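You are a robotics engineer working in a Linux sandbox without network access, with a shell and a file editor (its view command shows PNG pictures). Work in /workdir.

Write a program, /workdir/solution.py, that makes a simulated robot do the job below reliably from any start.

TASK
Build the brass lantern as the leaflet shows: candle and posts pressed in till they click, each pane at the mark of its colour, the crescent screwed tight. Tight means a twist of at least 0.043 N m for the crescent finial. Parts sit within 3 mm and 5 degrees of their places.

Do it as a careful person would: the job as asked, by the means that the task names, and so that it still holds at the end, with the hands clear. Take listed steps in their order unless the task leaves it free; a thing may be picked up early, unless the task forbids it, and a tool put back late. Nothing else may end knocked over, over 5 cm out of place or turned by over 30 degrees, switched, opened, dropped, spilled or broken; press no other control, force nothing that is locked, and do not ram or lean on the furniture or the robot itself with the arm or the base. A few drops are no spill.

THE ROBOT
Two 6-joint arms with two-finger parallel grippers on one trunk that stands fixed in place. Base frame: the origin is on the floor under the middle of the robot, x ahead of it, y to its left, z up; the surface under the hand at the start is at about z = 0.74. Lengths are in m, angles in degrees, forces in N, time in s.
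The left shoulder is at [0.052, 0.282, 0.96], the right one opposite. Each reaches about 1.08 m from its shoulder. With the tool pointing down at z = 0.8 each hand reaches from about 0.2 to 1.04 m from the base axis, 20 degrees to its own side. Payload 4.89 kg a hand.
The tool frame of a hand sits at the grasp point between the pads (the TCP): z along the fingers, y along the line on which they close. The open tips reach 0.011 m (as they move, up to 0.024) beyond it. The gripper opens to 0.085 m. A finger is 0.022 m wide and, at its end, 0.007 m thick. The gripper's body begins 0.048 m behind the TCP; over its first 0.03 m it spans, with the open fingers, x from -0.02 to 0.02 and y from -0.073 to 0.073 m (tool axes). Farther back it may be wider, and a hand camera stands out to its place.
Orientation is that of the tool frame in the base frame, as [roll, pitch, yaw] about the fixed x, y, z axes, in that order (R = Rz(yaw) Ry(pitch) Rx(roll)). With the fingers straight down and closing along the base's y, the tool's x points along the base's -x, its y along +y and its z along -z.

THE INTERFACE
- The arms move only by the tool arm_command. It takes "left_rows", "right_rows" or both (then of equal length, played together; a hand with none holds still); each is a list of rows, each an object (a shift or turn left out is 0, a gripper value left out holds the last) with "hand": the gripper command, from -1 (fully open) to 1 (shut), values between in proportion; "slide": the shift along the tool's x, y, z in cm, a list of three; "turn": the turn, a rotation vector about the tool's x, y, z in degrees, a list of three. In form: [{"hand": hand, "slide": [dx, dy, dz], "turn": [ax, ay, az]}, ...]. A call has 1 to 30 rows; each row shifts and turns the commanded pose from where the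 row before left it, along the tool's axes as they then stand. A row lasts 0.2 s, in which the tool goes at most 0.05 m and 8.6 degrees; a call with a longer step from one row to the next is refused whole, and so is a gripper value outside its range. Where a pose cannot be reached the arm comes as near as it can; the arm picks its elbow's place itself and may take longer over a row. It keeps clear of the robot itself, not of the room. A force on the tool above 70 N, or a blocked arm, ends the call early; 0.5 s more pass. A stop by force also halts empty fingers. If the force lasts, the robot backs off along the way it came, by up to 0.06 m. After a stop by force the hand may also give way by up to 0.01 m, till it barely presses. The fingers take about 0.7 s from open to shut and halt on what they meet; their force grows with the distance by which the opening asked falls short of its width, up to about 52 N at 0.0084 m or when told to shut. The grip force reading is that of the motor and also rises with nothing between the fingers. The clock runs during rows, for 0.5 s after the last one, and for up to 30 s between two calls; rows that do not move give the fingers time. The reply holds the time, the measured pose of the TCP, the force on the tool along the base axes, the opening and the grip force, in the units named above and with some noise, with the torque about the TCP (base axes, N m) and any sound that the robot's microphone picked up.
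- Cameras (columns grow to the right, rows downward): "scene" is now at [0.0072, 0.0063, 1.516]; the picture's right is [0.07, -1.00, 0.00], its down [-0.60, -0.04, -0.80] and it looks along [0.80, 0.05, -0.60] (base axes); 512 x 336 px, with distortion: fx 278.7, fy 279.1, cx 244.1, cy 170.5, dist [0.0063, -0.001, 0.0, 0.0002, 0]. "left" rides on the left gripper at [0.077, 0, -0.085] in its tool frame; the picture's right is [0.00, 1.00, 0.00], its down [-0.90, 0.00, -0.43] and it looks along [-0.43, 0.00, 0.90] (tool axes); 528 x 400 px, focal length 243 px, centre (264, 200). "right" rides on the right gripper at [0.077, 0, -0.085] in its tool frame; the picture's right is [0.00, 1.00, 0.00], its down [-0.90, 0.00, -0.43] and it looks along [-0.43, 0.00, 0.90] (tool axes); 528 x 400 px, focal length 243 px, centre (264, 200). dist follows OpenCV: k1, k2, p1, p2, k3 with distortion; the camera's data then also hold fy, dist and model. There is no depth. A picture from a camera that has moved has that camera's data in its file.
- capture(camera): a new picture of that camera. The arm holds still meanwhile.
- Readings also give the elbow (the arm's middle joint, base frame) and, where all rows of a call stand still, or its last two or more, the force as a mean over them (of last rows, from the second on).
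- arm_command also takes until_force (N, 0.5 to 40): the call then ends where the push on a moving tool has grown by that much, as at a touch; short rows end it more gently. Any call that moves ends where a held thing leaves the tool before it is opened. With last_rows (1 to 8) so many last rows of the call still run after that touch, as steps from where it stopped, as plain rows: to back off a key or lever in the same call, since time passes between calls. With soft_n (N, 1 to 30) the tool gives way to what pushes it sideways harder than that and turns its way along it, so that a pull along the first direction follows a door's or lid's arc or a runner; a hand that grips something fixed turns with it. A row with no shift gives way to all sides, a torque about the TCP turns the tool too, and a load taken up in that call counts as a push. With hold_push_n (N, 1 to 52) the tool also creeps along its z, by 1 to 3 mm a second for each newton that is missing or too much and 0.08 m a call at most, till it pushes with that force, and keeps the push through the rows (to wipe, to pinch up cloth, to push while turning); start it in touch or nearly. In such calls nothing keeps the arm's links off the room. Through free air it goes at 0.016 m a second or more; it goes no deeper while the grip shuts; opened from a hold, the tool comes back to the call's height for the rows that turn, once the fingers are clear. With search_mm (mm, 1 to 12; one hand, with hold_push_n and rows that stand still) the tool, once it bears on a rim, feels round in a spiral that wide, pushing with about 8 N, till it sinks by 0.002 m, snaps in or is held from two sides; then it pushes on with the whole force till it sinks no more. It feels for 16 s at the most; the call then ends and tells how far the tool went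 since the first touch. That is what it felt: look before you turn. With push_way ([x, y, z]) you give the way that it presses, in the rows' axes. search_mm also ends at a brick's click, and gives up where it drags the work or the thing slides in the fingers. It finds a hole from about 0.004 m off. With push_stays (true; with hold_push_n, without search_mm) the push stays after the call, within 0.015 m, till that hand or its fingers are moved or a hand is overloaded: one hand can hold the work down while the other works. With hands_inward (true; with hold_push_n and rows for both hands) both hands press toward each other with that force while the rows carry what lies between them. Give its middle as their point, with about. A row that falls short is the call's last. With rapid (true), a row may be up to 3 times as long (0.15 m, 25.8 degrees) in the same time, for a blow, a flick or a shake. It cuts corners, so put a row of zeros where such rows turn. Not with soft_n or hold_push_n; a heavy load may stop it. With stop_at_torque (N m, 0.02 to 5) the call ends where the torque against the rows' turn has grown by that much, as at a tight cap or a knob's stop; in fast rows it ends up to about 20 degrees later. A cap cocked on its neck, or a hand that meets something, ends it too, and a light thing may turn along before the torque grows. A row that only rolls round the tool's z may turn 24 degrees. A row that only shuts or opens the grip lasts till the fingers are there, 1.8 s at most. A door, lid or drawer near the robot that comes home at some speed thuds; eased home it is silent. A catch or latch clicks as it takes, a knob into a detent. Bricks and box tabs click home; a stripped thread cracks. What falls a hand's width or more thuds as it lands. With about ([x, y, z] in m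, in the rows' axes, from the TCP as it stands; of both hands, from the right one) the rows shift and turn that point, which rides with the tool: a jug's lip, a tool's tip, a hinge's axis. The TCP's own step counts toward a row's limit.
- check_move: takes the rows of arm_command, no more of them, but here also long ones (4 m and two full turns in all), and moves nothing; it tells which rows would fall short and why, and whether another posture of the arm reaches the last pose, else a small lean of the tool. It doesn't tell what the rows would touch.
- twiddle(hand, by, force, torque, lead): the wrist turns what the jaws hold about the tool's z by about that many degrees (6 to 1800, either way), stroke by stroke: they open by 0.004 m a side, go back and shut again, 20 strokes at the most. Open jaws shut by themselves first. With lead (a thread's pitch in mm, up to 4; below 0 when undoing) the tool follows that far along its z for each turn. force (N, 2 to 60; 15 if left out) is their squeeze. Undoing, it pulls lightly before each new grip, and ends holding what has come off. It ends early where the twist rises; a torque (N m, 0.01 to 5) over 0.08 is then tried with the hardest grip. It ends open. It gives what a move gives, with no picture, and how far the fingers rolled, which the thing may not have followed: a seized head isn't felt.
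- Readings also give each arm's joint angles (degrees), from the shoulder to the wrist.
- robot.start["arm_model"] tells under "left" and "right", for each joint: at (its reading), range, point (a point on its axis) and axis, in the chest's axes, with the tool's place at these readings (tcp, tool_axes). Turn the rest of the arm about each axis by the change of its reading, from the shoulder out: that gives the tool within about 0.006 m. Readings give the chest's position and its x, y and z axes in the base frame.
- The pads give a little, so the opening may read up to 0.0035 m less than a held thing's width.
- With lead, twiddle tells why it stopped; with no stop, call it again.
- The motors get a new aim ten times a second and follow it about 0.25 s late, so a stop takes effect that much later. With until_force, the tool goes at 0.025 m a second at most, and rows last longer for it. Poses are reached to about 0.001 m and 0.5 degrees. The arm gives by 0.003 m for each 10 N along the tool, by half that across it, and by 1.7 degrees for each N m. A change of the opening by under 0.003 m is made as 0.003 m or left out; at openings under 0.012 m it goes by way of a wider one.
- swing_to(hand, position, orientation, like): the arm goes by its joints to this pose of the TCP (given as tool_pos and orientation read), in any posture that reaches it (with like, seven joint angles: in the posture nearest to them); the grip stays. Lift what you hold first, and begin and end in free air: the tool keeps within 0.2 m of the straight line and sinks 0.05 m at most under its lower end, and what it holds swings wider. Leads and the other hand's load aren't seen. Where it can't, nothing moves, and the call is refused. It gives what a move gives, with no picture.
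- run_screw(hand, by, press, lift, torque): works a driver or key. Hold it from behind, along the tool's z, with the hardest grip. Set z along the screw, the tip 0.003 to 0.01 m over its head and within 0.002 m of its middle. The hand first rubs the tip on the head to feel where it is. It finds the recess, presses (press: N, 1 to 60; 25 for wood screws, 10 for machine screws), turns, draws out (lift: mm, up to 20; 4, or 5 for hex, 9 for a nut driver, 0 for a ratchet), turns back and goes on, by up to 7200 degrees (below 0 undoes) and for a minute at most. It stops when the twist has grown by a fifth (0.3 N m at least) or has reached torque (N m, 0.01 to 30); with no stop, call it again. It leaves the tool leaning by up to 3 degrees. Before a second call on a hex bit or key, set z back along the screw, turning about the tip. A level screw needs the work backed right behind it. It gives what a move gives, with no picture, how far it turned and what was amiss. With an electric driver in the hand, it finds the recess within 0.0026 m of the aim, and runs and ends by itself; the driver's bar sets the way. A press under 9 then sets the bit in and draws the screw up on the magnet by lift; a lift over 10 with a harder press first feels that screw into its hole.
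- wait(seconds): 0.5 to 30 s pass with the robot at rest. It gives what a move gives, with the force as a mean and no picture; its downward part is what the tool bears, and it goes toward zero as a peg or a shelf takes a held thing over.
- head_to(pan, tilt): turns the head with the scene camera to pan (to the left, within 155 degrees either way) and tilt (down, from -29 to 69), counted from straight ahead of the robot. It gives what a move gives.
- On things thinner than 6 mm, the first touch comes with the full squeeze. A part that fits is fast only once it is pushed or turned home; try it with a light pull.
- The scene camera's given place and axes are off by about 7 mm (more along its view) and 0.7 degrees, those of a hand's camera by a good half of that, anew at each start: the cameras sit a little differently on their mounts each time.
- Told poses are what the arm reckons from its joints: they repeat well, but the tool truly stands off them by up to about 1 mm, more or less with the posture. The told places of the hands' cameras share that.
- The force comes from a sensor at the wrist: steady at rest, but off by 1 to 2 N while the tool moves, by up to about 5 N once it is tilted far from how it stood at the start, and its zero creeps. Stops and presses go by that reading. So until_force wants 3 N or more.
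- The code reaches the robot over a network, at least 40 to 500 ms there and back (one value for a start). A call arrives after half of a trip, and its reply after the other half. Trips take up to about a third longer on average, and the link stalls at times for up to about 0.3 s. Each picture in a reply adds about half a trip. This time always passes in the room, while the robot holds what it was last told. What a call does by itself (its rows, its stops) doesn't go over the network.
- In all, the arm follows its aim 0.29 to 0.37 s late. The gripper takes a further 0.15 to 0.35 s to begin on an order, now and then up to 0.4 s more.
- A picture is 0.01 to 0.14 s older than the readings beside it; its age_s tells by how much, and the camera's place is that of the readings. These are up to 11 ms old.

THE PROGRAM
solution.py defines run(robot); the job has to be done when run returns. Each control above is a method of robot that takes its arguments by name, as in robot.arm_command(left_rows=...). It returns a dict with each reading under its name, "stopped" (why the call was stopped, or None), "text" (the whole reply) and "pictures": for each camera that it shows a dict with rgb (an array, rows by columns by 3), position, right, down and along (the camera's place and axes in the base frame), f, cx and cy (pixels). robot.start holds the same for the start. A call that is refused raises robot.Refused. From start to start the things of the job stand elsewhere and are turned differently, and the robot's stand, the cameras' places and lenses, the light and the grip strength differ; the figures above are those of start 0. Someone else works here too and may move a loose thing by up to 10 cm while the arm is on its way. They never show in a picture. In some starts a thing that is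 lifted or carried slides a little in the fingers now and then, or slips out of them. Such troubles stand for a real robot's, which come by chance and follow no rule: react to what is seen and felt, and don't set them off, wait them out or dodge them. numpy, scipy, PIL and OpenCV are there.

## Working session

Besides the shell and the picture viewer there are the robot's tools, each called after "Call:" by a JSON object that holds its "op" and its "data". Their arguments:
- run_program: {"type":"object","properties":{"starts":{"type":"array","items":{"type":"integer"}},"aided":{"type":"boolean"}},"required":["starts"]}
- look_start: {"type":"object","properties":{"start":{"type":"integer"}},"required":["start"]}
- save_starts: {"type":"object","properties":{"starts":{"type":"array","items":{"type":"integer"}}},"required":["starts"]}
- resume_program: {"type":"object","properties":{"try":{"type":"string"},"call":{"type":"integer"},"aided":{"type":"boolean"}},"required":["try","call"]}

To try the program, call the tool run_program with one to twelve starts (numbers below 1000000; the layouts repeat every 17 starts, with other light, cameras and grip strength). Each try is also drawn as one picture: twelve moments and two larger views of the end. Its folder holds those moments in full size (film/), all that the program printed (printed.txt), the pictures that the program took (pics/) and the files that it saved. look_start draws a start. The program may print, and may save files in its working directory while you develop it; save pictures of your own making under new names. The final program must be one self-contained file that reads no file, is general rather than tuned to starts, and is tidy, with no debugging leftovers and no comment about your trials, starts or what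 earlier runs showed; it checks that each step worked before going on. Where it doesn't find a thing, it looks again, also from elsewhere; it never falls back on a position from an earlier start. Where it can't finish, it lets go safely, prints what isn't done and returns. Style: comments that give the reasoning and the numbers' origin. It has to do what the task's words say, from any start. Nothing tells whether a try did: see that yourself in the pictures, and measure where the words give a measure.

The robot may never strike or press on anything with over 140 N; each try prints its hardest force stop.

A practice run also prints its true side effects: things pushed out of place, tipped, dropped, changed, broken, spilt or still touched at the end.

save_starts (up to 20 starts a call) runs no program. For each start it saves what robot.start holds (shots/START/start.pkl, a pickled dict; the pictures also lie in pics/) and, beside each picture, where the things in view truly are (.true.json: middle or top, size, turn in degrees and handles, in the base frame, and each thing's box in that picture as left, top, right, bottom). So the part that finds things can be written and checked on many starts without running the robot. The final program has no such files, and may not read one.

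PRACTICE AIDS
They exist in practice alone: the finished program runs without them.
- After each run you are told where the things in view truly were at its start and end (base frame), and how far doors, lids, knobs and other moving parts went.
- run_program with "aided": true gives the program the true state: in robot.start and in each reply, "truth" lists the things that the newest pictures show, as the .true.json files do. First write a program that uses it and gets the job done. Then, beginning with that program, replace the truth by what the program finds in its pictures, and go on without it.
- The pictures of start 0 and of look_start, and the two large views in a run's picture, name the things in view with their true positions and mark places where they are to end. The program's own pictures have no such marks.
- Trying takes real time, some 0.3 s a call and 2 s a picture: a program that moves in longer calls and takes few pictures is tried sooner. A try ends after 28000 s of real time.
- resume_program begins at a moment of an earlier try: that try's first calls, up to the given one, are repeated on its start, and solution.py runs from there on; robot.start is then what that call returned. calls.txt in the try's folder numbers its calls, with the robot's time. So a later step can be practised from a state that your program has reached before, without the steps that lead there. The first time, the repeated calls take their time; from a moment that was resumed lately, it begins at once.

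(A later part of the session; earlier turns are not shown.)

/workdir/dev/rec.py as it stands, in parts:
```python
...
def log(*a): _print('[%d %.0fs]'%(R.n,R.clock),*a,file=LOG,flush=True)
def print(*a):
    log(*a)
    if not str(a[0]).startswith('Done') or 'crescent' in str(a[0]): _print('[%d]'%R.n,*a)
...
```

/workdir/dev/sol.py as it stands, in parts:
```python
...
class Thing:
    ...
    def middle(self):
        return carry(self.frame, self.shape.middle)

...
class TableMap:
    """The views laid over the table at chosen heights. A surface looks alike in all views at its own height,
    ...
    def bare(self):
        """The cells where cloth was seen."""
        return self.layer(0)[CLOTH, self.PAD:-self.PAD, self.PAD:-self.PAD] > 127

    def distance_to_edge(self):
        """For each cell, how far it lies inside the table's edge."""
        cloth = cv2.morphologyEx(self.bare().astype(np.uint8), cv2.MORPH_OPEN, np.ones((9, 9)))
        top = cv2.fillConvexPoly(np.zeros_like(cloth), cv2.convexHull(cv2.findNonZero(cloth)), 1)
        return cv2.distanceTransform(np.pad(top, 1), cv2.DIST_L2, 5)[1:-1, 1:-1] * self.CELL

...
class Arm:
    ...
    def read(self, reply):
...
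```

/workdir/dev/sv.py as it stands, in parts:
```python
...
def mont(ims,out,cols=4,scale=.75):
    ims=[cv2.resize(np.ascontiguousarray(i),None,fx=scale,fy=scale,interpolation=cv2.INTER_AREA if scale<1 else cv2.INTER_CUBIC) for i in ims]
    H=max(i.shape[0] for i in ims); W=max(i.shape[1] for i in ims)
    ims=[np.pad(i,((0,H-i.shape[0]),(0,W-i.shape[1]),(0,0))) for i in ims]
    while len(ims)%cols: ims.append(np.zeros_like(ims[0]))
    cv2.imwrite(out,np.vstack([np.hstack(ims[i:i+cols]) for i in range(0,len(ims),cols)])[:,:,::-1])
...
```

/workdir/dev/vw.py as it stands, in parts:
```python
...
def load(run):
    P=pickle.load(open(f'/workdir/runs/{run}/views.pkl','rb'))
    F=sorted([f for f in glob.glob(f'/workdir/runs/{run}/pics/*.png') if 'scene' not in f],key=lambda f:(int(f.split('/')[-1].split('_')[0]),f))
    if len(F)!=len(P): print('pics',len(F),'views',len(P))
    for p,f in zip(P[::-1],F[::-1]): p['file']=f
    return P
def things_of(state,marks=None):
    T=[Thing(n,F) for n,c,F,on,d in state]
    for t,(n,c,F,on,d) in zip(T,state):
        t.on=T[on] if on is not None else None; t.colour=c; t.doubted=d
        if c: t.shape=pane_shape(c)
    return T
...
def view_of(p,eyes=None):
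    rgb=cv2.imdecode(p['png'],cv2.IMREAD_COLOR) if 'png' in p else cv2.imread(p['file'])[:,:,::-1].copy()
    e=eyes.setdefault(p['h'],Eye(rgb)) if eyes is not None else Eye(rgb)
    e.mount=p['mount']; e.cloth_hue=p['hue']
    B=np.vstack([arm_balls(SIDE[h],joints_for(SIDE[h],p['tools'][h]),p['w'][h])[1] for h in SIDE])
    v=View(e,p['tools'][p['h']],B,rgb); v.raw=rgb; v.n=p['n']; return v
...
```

```bash
cd /workdir && cat dev/t31.py dev/plan.py dev/fake.py dev/vw.py dev/calls.py; ls runs | tail -40
```

```text
# map scores: true peak against the best false one, for several formulas
from vw import *
def terms(M,layout,period):
    probes=M._probes(layout); yaws=np.arange(0,period,6 if layout[0][0].radius>.04 else 12)
    pick=np.random.default_rng(0); probes['solid']=pick.choice(np.vstack([carry(f,s.core) for s,f in layout]),50)
    out={}
    for stuff,points in probes.items():
        A=np.zeros((len(yaws),len(M.XS),len(M.YS)),np.float32)
        for yaw,a in zip(yaws,A):
            cells=(carry(turn('z',yaw),points)/[M.CELL,M.CELL,M.LAYER]).round().astype(int); tot=np.zeros(a.shape,np.uint16)
            for i,j,l in cells: tot+=M.layer(l)[CLOTH if stuff=='solid' else stuff,i+M.PAD:,j+M.PAD:][:len(M.XS),:len(M.YS)]
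            a[:]=tot/255/len(cells)
        out[stuff]=A
    return yaws,out
F={'a':(1,6),'b':(.5,6),'c':(.25,6),'d':(0,6),'e':(.5,10)}
for run in sys.argv[1:]:
    P=load(run); eyes={}
    L=open(f'../runs/{run}/log.txt').read().split('\n'); n=int(L[0][1:].split()[0])
    V=[view_of(p,eyes) for p in P if p['n']<=n]
    q=next((p for p in P if not any(s[4] for s in p['state'])),P[-1]); T=things_of(q['state'])
    for t in T: t.shape=t.kind.shape
    if 'start54' in run: T[2].frame=on_table(.897,-.448,-111)
    for h in eyes: eyes[h].mount=[p for p in P if p['h']==h][-1]['mount']
    row=[]
    for idx,kn in (((0,),[]),((1,2),T[:1])):
        M=TableMap(V,kn)
        for k in idx:
            t=T[k]; rest=t.kind.rests[0]; per=t.kind.period if lean_of(rest)<1 else 360
            layout=[(t.shape,rest)]+([(POST,h) for h in POST_HOLES] if k==1 else [(pane_shape(),h) for h in PANE_GROOVES] if k==2 else [])
            yaws,A=terms(M,layout,per); spot=t.frame@inverse(rest)
            c=t.middle; ty=np.degrees(np.arctan2(*(t.frame[1::-1,2])))-np.degrees(np.arctan2(*rest[1::-1,2])) if per==360 else yaw_of(t.frame)
            near=np.hypot(M.XS[:,None]-c[0],M.YS-c[1])<.013; al=abs((yaws-ty+per/2)%per-per/2)<(13 if k in(1,2) else 400)
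            far=np.hypot(M.XS[:,None]-c[0],M.YS-c[1])>.025; al2=abs((yaws-ty+per/2)%per-per/2)>(17 if k in(1,2) else 400)
            S=np.prod([A[s] for s in A if s not in(CLOTH,'solid')],0)**(1/(len(A)-2))*(M.distance_to(kn)>=.006)
            r=[]
            for a,b in F.values():
                X=S*A[CLOTH]**a*(1-A['solid'])**b; tr=X[al][:,near].max(); fa=max(X[:,far].max(),X[al2].max(initial=0)); r.append('%.2f/%.1f'%(tr,tr/max(fa,1e-3)))
            print(run,'%-9s'%t.name,' '.join('%11s'%x for x in r),flush=True)
# planning only: true places are given, no pictures.  python plan.py seed...  (seed<17: the layout itself)
from fake import *
import fake
def synth(seed):
    d=np.random.default_rng(seed); have=sorted(int(f[8:-4]) for f in glob.glob('layouts/*.pkl'))
    if seed<17: return _layout(seed)
    while 1:
        L=_layout(have[d.integers(len(have))]); roots=L[:7]
        for k,t in enumerate(roots):
            G=[t]+(L[7:13] if k==1 else L[13:] if k==2 else []); c=shift(*t.frame[:2,3],0)
            others=[o for o in L if o not in G]; P=cKDTree(np.vstack([carry(o.frame,o.shape.coarse_skin)[:,:2] for o in others]))
            for _ in range(60):
                M=shift(*d.normal(0,.035,2),0)@c@turn('z',d.uniform(-180,180))@inverse(c); Q=carry(M@t.frame,t.shape.coarse_skin)[:,:2]; m=(M@t.frame)[:2,3]
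                if P.query(Q)[0].min()>.025 and np.hypot(*m)<(1.0 if k in(1,2) else 1.06) and m[0]>.62 and abs(m[1])<.44 and Q[:,0].max()<1.09:
                    for o in G: o.frame=M@o.frame
                    break
        return L
_layout=fake.layout; fake.layout=synth
Fake.pic=lambda s,h:{'rgb':np.zeros((400,528,3),np.uint8)}
class NoView:
    def belies(s,t): return False
Cell.view=lambda s,a,r:NoView()
def nofit(G,*a,**k):
    for g in G: g.points,g.support=100,.9
sol.fit=nofit
def survey(s):
    c=s.cell; R=c.robot
    for t,o in zip(c.things,R.things): t.frame=o.frame; t.doubted=False; t.shape=o.shape; t.colour=int(o.shape.stuffs[-1]) if t.name=='pane' else None; t.obj=o
    s.marks=[RED,GREEN,BLUE]*2; s.base.period=360; c.floor=TABLE
    xs,ys=np.meshgrid(TableMap.XS,TableMap.YS,indexing='ij'); c.to_edge=np.maximum(np.minimum(np.minimum(xs-.49,1.3-xs),.7-abs(ys)),0)
    x0=R.leaf.frame[0,3]; c.backdrop=np.array([(x0+.27*up,y,TABLE+up) for y,up in product(np.arange(-.22,.22,.01),np.arange(0,.3,.01))])
    c.half_width=max(c.half_width,.22-min(t.middle[1] for t in c.things))
Finder.survey=survey; Finder.calibrate=lambda s:None
def find_again(s,t): t.frame=t.obj.frame; t.doubted=False
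Finder.find_again=find_again
_ho=Hands.hand_over
def ho(s,g,*a): print('  hand over',g.load.name); _ho(s,g,*a)
Hands.hand_over=ho
_p=print
sol.print=lambda *a: None if a[0].startswith('Done') else _p(*a)
if __name__=='__main__':
    for i in sys.argv[1:]:
        t=time.time(); r=Fake(int(i)); print('== layout',i,[(o.name,o.frame[:2,3].round(2).tolist()) for o in r.things[:7]]); run(r); r.report(); print('cpu %.0f'%(time.time()-t),flush=True)
import build,pickle,glob,json,time,sys,os; build.load()
from sol import *
import sol
from truthw import truth_things
COL=np.array([(55,90,68),(190,150,45),(190,140,95),(225,225,220),(170,35,35),(35,130,40),(40,55,180),(0,0,0)],np.float32)
LEAF=Shape(block(WHITE,(0,2),(-210,210),(0,297)))
class Obj:
    def __init__(s,name,shape,frame): s.name,s.shape,s.frame,s.on,s.snapped=name,shape,frame,None,False
def layout(i):
    f=f'layouts/{i%17}.pkl'
    L=pickle.load(open(f,'rb')); out=[]
    for n,c,F in L:
        sh=pane_shape(c) if n=='pane' else base_shape((RED,GREEN,BLUE)*2) if n=='base' else KINDS[n].shape
        out.append(Obj(n,sh,F))
    return out
class Fake:
    class Refused(Exception): pass
    def __init__(s,i,events=None):
        s.things=layout(i); s.base=s.things[0]; s.clock=0; s.calls=0; s.pics=0; s.events=events; s.turned=0; s.worst={}
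        far=max(t.frame[0,3] for t in s.things if abs(t.frame[1,3])<.3)
        s.leaf=Obj('leaf',LEAF,on_table(max(1.1,far+.09),0,0)@turn('y',20))
        d=pickle.load(open(f'../shots/{i%17}/start.pkl','rb'))
        s.T={h:pose(d[h+'_tool_pos'],DOWN[:3,:3]) for h in('left','right')}; s.w={h:.085 for h in s.T}; s.held={h:None for h in s.T}; s.pen={h:0 for h in s.T}; s.tq=0
        s.start=s.reply(None); s.start['pictures']={h:s.pic(h) for h in s.T}
    def side(s,h): return 1 if h=='right' else -1
    def tool(s,h): return shift(z=s.pen[h])@s.T[h]
    def balls(s,h): return arm_balls(s.side(h),joints_for(s.side(h),s.tool(h)),s.w[h])[1]
    def reply(s,stopped,heard=None):
        r={'stopped':stopped,'clock':s.clock}
        if heard: r['heard']=heard
        for h in s.T:
            T=s.tool(h); r[h+'_tool_pos']=T[:3,3].round(4).tolist(); r[h+'_orientation']=Rotation.from_matrix(T[:3,:3]).as_euler('xyz',degrees=True).round(1).tolist()
            r[h+'_width']=s.w[h]; r[h+'_ft_force']=[0,0,s.pen[h]/.0003]; r[h+'_ft_torque']=[0,0,s.tq]
        return r
    def pic(s,h):
        s.pics+=1
        class E: mount=MOUNT
        v=Sight(E,s.tool(h),np.vstack([s.balls(k)*[1,1,1,.9] for k in s.T])); u,w=np.meshgrid(np.arange(528),np.arange(400)); px=np.c_[u.ravel(),w.ravel()].astype(float)
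        depth,stuff,own=v.cast(s.things+[s.leaf],px); C=v.camera; rays=np.c_[(px-CENTRE)/FOCAL,np.ones(len(px))]@C[:3,:3].T
        t=(TABLE-C[2,3])/rays[:,2]; P=C[:3,3]+rays*t[:,None]; im=COL[stuff]
        im[(own<0)&~((t>0)&(P[:,0]>.48)&(P[:,0]<1.35)&(abs(P[:,1])<.7))]=200
        im[v.robot_depth.ravel()<np.minimum(depth,9)-.004]=15
        return {'rgb':im.reshape(400,528,3).astype(np.uint8)}
    def capture(s,camera): s.clock+=.3; return {'pictures':{camera:s.pic(camera)}}
    def support(s,t):
        """how far t has sunk below what bears it"""
        seats={'candle':[CANDLE_SEAT],'post':POST_SEATS,'pane':PANE_SEATS,'crown':[CROWN_SEAT],'dome':[DOME_SEAT],'finial':[shift(z=THREAD*(1-min(s.turned/2160,1)))@FINIAL_SEAT]}.get(t.name,[])
        for q in seats:
            d=t.frame[:3,3]-(s.base.frame@q)[:3,3]
            if np.hypot(*d[:2])<.002 and lean_of(t.frame)<4: return -d[2]+(.0013 if t.name in('post','candle') and not t.snapped else 0),True
        return TABLE-carry(t.frame,t.shape.corners)[:,2].min()-.0003,False
    def arm_command(s,left_rows=None,right_rows=None,until_force=None,hold_push_n=None,stop_at_torque=None,**k):
        h='left' if left_rows else 'right'; rows=left_rows or right_rows; assert 1<=len(rows)<=30; s.calls+=1; s.clock+=.8; heard=None; f0=s.pen[h]; o='left' if h=='right' else 'right'
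        for r in rows:
            s.clock+=.2; sl=np.array(r.get('slide',[0,0,0]))/100; tu=np.array(r.get('turn',[0,0,0]),float)
            assert np.linalg.norm(sl)<=.05 and np.linalg.norm(tu)<=(24 if not sl.any() and not tu[:2].any() else 8.6),(sl,tu)
            if until_force: s.clock+=max(0,np.linalg.norm(sl)/.025-.2)
            s.T[h]=nudged(s.T[h],np.r_[sl,np.radians(tu)]); q=joints_for(s.side(h),s.T[h])
            if not(np.all(q>JOINT_LOW-6) and np.all(q<JOINT_HIGH+6)): print('!! out of reach',h,q)
            if 'hand' in r:
                assert -1<=r['hand']<=1; s.clock+=1; want=(1-r['hand'])/2*.085
                if s.held[h] and want>s.w[h]:
                    t=s.held[h][0]; s.held[h]=None; s.pen[h]=0
                    if not s.held[o] and s.support(t)[0]<-.003: print('!! released in the air',t.name,s.support(t))
                if want<s.w[h] and not s.held[h]:
                    for t in s.things:
                        L=carry(inverse(s.T[h])@t.frame,t.shape.skin); tip=tip_reach(s.w[h]-.008)-.0005; L=L[(abs(L[:,0])<.011)&(L[:,2]<tip)&(L[:,2]>tip-.037)&(abs(L[:,1])<s.w[h]/2)]
                        if len(L)>3: want=np.ptp(L[:,1]); s.held[h]=(t,shift(y=-(L[:,1].min()+L[:,1].max())/2)@inverse(s.T[h])@t.frame); break
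                s.w[h]=want
            if s.held[h]:
                t,rel=s.held[h]; t.frame=s.T[h]@rel; p,seated=s.support(t)
                if t.name=='finial' and seated and p>-.002:
                    s.turned+=tu[2]; p=s.support(t)[0]; s.tq=max(0,s.turned-2165)*.1
                    if hold_push_n: s.T[h]=shift(z=p-.0003)@s.T[h]; t.frame=s.T[h]@rel; p=.0003
                    if stop_at_torque and s.turned>2160: s.turned=2160; s.tq=0; s.pen[h]=0; return s.reply('torque')
                if seated and t.name in('post','candle') and not t.snapped and p>.004: t.snapped=True; heard='snap'; p-=.0013
                s.pen[h]=max(p,0); t.frame=s.tool(h)@rel
            s.collide(h,o)
            if s.events:
                st=s.events(s,h)
                if st: return s.reply(st)
            if until_force and (s.pen[h]-f0)/.0003>until_force:
                s.T[h]=s.tool(h); s.pen[h]=0; return s.reply('force',heard)
        return s.reply(None,heard)
    def collide(s,h,o):
        B=s.balls(h); mine=s.held[h] and s.held[h][0]
        g={'other arm':gap_between(B,s.balls(o),.02),'table':(B[:,2]-B[:,3]).min()-TABLE}
        for t in s.things+[s.leaf]:
            if t is mine: continue
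            P=carry(t.frame,t.shape.coarse_skin); P=np.c_[P,np.zeros(len(P))]
            g[t.name]=gap_between(B,P,.005)
            if mine and not s.support(mine)[1] and 'rack' not in t.name:
                Q=carry(mine.frame,mine.shape.coarse_skin); g[mine.name+' v '+t.name]=gap_between(np.c_[Q,np.full(len(Q),.001)],P,.005)
        for k,v in g.items():
            if v<-.0008: print('!! %s hits %s by %.1f mm at %.0f s'%(h,k,-v*1e3,s.clock))
    def report(s):
        print('clock %.0f calls %d pics %d'%(s.clock,s.calls,s.pics),'unseated:',[t.name for t in s.things if 'rack' not in t.name and t is not s.base and not(s.support(t)[1] and abs(s.support(t)[0])<.002)],'base',s.base.frame[:2,3].round(3))
if __name__=='__main__':
    for i in sys.argv[1:]:
        print('== layout',i); t=time.time(); r=Fake(int(i)); run(r); r.report(); print('cpu %.0f'%(time.time()-t))
# viewer for recorded runs: python vw.py RUN n1 n2 ... [-s scale] [-c name]
from off import *
import sol
def load(run):
    P=pickle.load(open(f'/workdir/runs/{run}/views.pkl','rb'))
    F=sorted([f for f in glob.glob(f'/workdir/runs/{run}/pics/*.png') if 'scene' not in f],key=lambda f:(int(f.split('/')[-1].split('_')[0]),f))
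    if len(F)!=len(P): print('pics',len(F),'views',len(P))
    for p,f in zip(P[::-1],F[::-1]): p['file']=f
    return P
def things_of(state,marks=None):
    T=[Thing(n,F) for n,c,F,on,d in state]
    for t,(n,c,F,on,d) in zip(T,state):
        t.on=T[on] if on is not None else None; t.colour=c; t.doubted=d
        if c: t.shape=pane_shape(c)
    return T
class E: pass
def view_of(p,eyes=None):
    rgb=cv2.imdecode(p['png'],cv2.IMREAD_COLOR) if 'png' in p else cv2.imread(p['file'])[:,:,::-1].copy()
    e=eyes.setdefault(p['h'],Eye(rgb)) if eyes is not None else Eye(rgb)
    e.mount=p['mount']; e.cloth_hue=p['hue']
    B=np.vstack([arm_balls(SIDE[h],joints_for(SIDE[h],p['tools'][h]),p['w'][h])[1] for h in SIDE])
    v=View(e,p['tools'][p['h']],B,rgb); v.raw=rgb; v.n=p['n']; return v
if __name__=='__main__':
    import argparse; a=argparse.ArgumentParser(); a.add_argument('run'); a.add_argument('n',type=int,nargs='+'); a.add_argument('-s',type=int,default=1); a.add_argument('-c'); a.add_argument('-r',type=int,default=60); a.add_argument('-k',type=int,default=2); a.add_argument('--raw',action='store_true'); a.add_argument('--next',action='store_true'); a=a.parse_args()
    P=load(a.run); ims=[]
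    for n in a.n:
        k=min(range(len(P)),key=lambda k:abs(P[k]['n']-n)); p=P[k]; v=view_of(p); T=things_of(p['state'])
        if a.next:
            k2=next(j for j in range(k,len(P)) if P[j]['n']>p['n']+1); q=P[k2]; T=things_of(q['state'])
            for h,i in q['load'].items(): T[i].frame=p['tools'][h]@inverse(q['tools'][h])@T[i].frame
        which=[t for t in T if t.name==a.c] if a.c else None
        if a.c and p['load'] and any(T[i].name==a.c for i in p['load'].values()): which=[T[i] for i in p['load'].values()]
        print(p['n'],p['h'])
        if a.c:
            c=v.project(which[0].middle[None])[0][0]; lo=(np.clip(c-a.r,0,np.array([528,400])-2*a.r)*a.s).astype(int)
            im=(cv2.resize(v.raw,None,fx=a.s,fy=a.s,interpolation=cv2.INTER_CUBIC) if a.raw else overlay(v,T,which,a.s)[::-1,::-1])[lo[1]:lo[1]+2*a.r*a.s,lo[0]:lo[0]+2*a.r*a.s][::-1,::-1]
        else: im=cv2.resize(v.raw,None,fx=a.s,fy=a.s,interpolation=cv2.INTER_CUBIC)[::-1,::-1] if a.raw else overlay(v,T,None,a.s)
        ims.append(im)
    mont(ims,'/workdir/view/a.png',min(a.k,len(ims)),1)
import pickle,numpy as np,sys
np.set_printoptions(precision=1,suppress=True,linewidth=200)
C=pickle.load(open(f'../runs/{sys.argv[1]}/calls.pkl','rb')); lo,hi=int(sys.argv[2]),int(sys.argv[3])
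for c in C:
    if lo<=c['n']<=hi:
        h='left' if 'left_rows' in c['k'] else 'right'; r=c['r']; rows=c['k'][h+'_rows']
        print(c['n'],h[0],len(rows),'%.0fs'%r['clock'],np.array(r[h+'_tool_pos'])*1e3,r[h+'_orientation'],r[h+'_ft_force'],r[h+'_ft_torque'],r[h+'_width'],r.get('heard',''),(r['stopped'] or '')[:18],{k:v for k,v in c['k'].items() if 'rows' not in k})
        if len(sys.argv)>4: print('     ',' '.join('%.0f'%(10*np.linalg.norm(x.get('slide',[0]))) for x in rows))
018_start1
018_start10
018_start11
018_start12
018_start13
018_start2
018_start4
018_start5
018_start6
018_start7
018_start8
018_start9
019_start5
020_start5
021_start5
022_start5
023_start35
023_start36
023_start38
023_start39
023_start40
023_start41
023_start42
023_start43
023_start47
023_start48
023_start49
023_start50
024_start51
024_start53
024_start54
024_start56
024_start57
024_start58
024_start61
024_start62
024_start63
024_start65
024_start67
024_start70
```

```bash
cd /workdir/dev && export OMP_NUM_THREADS=1 OPENBLAS_NUM_THREADS=1 && cat t30.py | head -30; (timeout 500 python t31.py 024_start54 024_start51 024_start63 2>&1 | tail -12) 
```

```text
from vw import *
run=sys.argv[1]; n=int(sys.argv[2])
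P=load(run); eyes={}
V=[view_of(p,eyes) for p in P if p['n']<=n]
q=P[-1]; T=things_of(q['state'])
for h in eyes: eyes[h].mount=[p for p in P if p['h']==h][-1]['mount']
rack=T[2]; group=[rack]+[t for t in T if t.on is rack]; known=[t for t in T if t not in group]
print('rack now',rack.frame[:2,3],yaw_of(rack.frame))
local=[inverse(rack.frame)@m.frame for m in group]
M=TableMap(V,known)
layout=[(m.shape,w) for m,w in zip(group,local)]
pr=M._probes(layout); print({STUFFS[k]:len(v) for k,v in pr.items()})
def sc(spot):
    out={}
    for s,pts in pr.items():
        W=carry(spot,pts); i,j=M.cells(W); lv=((W[:,2]-TABLE)/M.LAYER).round().astype(int)
        out[STUFFS[s]]=round(float(np.mean([M.layer(l)[s,a+M.PAD,b+M.PAD] for a,b,l in zip(i,j,lv)])/255),2)
    return out
for s,spot in M.search(layout,180): print(round(float(s),2),spot[:2,3].round(3),round(yaw_of(spot)),sc(spot))
true=on_table(.897,-.448,-111); print('true',sc(true))
for m,w in zip(group,local): m.frame=true@w
for v in V:
    g=Guess(group,(0,0,0,0,0,0)); fit([g],[v],T,3); print(v.n,g.points,round(g.support,2),end=' | '); g.undo()
ims=[overlay(v,T,None,1) for v in V if v.n in(18,20,22,28)]
for l,s in((0,CLOTH),(3,WOOD),(8,COLOUR),(3,BRASS)):
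    a=M.layer(l)[s,50:-50,50:-50][::-1,::-1]; ims.append(np.dstack([cv2.resize(a,(528,400))]*3))
mont(ims,'/workdir/view/a.png',4,1)
024_start54 base         0.52/2.4    0.52/2.0    0.52/1.9    0.52/1.5    0.47/1.8
024_start54 post rack    0.68/2.9    0.68/2.0    0.68/1.6    0.68/1.3    0.68/2.0
024_start54 pane rack    0.26/1.1    0.35/1.1    0.41/1.1    0.47/1.1    0.35/1.2
024_start51 base         0.49/1.9    0.49/1.8    0.49/1.8    0.49/1.7    0.46/1.9
024_start51 post rack    0.71/3.2    0.71/2.3    0.71/1.9    0.71/1.7    0.71/2.4
024_start51 pane rack    0.52/2.7    0.53/2.3    0.54/2.2    0.55/2.0    0.53/3.0
024_start63 base         0.51/2.2    0.51/1.9    0.51/1.8    0.51/1.6    0.46/1.7
024_start63 post rack    0.74/3.8    0.74/2.8    0.74/2.4    0.76/1.9    0.74/2.8
024_start63 pane rack    0.46/1.7    0.49/1.6    0.51/1.5    0.54/1.5    0.49/1.7
```

```bash
cd /workdir/dev && export OMP_NUM_THREADS=1 OPENBLAS_NUM_THREADS=1 && cat > t35.py <<'E'
# cloth extents per run
from vw import *
ims=[]
for run in sys.argv[1:]:
    P=load(run); eyes={}
    L=open(f'../runs/{run}/log.txt').read().split('\n'); n=int(L[0][1:].split()[0])
    V=[view_of(p,eyes) for p in P if p['n']<=n]
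    for h in eyes: eyes[h].mount=[p for p in P if p['h']==h][-1]['mount']
    q=next((p for p in P if not any(s[4] for s in p['state'])),P[-1]); T=things_of(q['state'])
    M=TableMap(V,[]); e=M.distance_to_edge()>0; i,j=np.nonzero(e)
    print(run,int(run.split('start')[1])%17,'x %.2f %.2f y %.2f %.2f'%(M.XS[i].min(),M.XS[i].max(),M.YS[j].min(),M.YS[j].max()),'things y %.2f %.2f'%(min(t.middle[1] for t in T),max(t.middle[1] for t in T)),flush=True)
    ims.append(np.dstack([M.bare()*255,e*128,e*0]).astype(np.uint8)[::-1,::-1])
mont(ims,'/workdir/view/a.png',4,1)
E
timeout 550 python t35.py 024_start51 023_start35 024_start53 024_start54 023_start38 024_start56 024_start57 024_start58 023_start42 023_start43 024_start61 024_start62 024_start63 023_start47 024_start65 023_start49 024_start67
```

```text
024_start51 0 x 0.50 1.30 y -0.66 0.63 things y -0.33 0.33
023_start35 1 x 0.50 1.30 y -0.62 0.68 things y -0.28 0.35
024_start53 2 x 0.50 1.30 y -0.66 0.63 things y -0.33 0.38
024_start54 3 x 0.50 1.30 y -0.70 0.53 things y -0.48 0.19
023_start38 4 x 0.50 1.30 y -0.66 0.63 things y -0.38 0.32
024_start56 5 x 0.51 1.30 y -0.70 0.58 things y -0.45 0.32
024_start57 6 x 0.51 1.30 y -0.66 0.63 things y -0.40 0.35
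024_start58 7 x 0.50 1.30 y -0.70 0.53 things y -0.50 0.11
023_start42 8 x 0.56 1.30 y -0.62 0.68 things y -0.32 0.37
023_start43 9 x 0.50 1.30 y -0.67 0.63 things y -0.35 0.35
024_start61 10 x 0.50 1.30 y -0.66 0.64 things y -0.31 0.36
024_start62 11 x 0.50 1.30 y -0.56 0.70 things y -0.37 0.45
024_start63 12 x 0.50 1.30 y -0.66 0.63 things y -0.32 0.36
023_start47 13 x 0.50 1.30 y -0.62 0.68 things y -0.36 0.38
024_start65 14 x 0.50 1.30 y -0.70 0.58 things y -0.44 0.28
023_start49 15 x 0.50 1.30 y -0.66 0.63 things y -0.34 0.35
024_start67 16 x 0.50 1.30 y -0.56 0.70 things y -0.26 0.45
```

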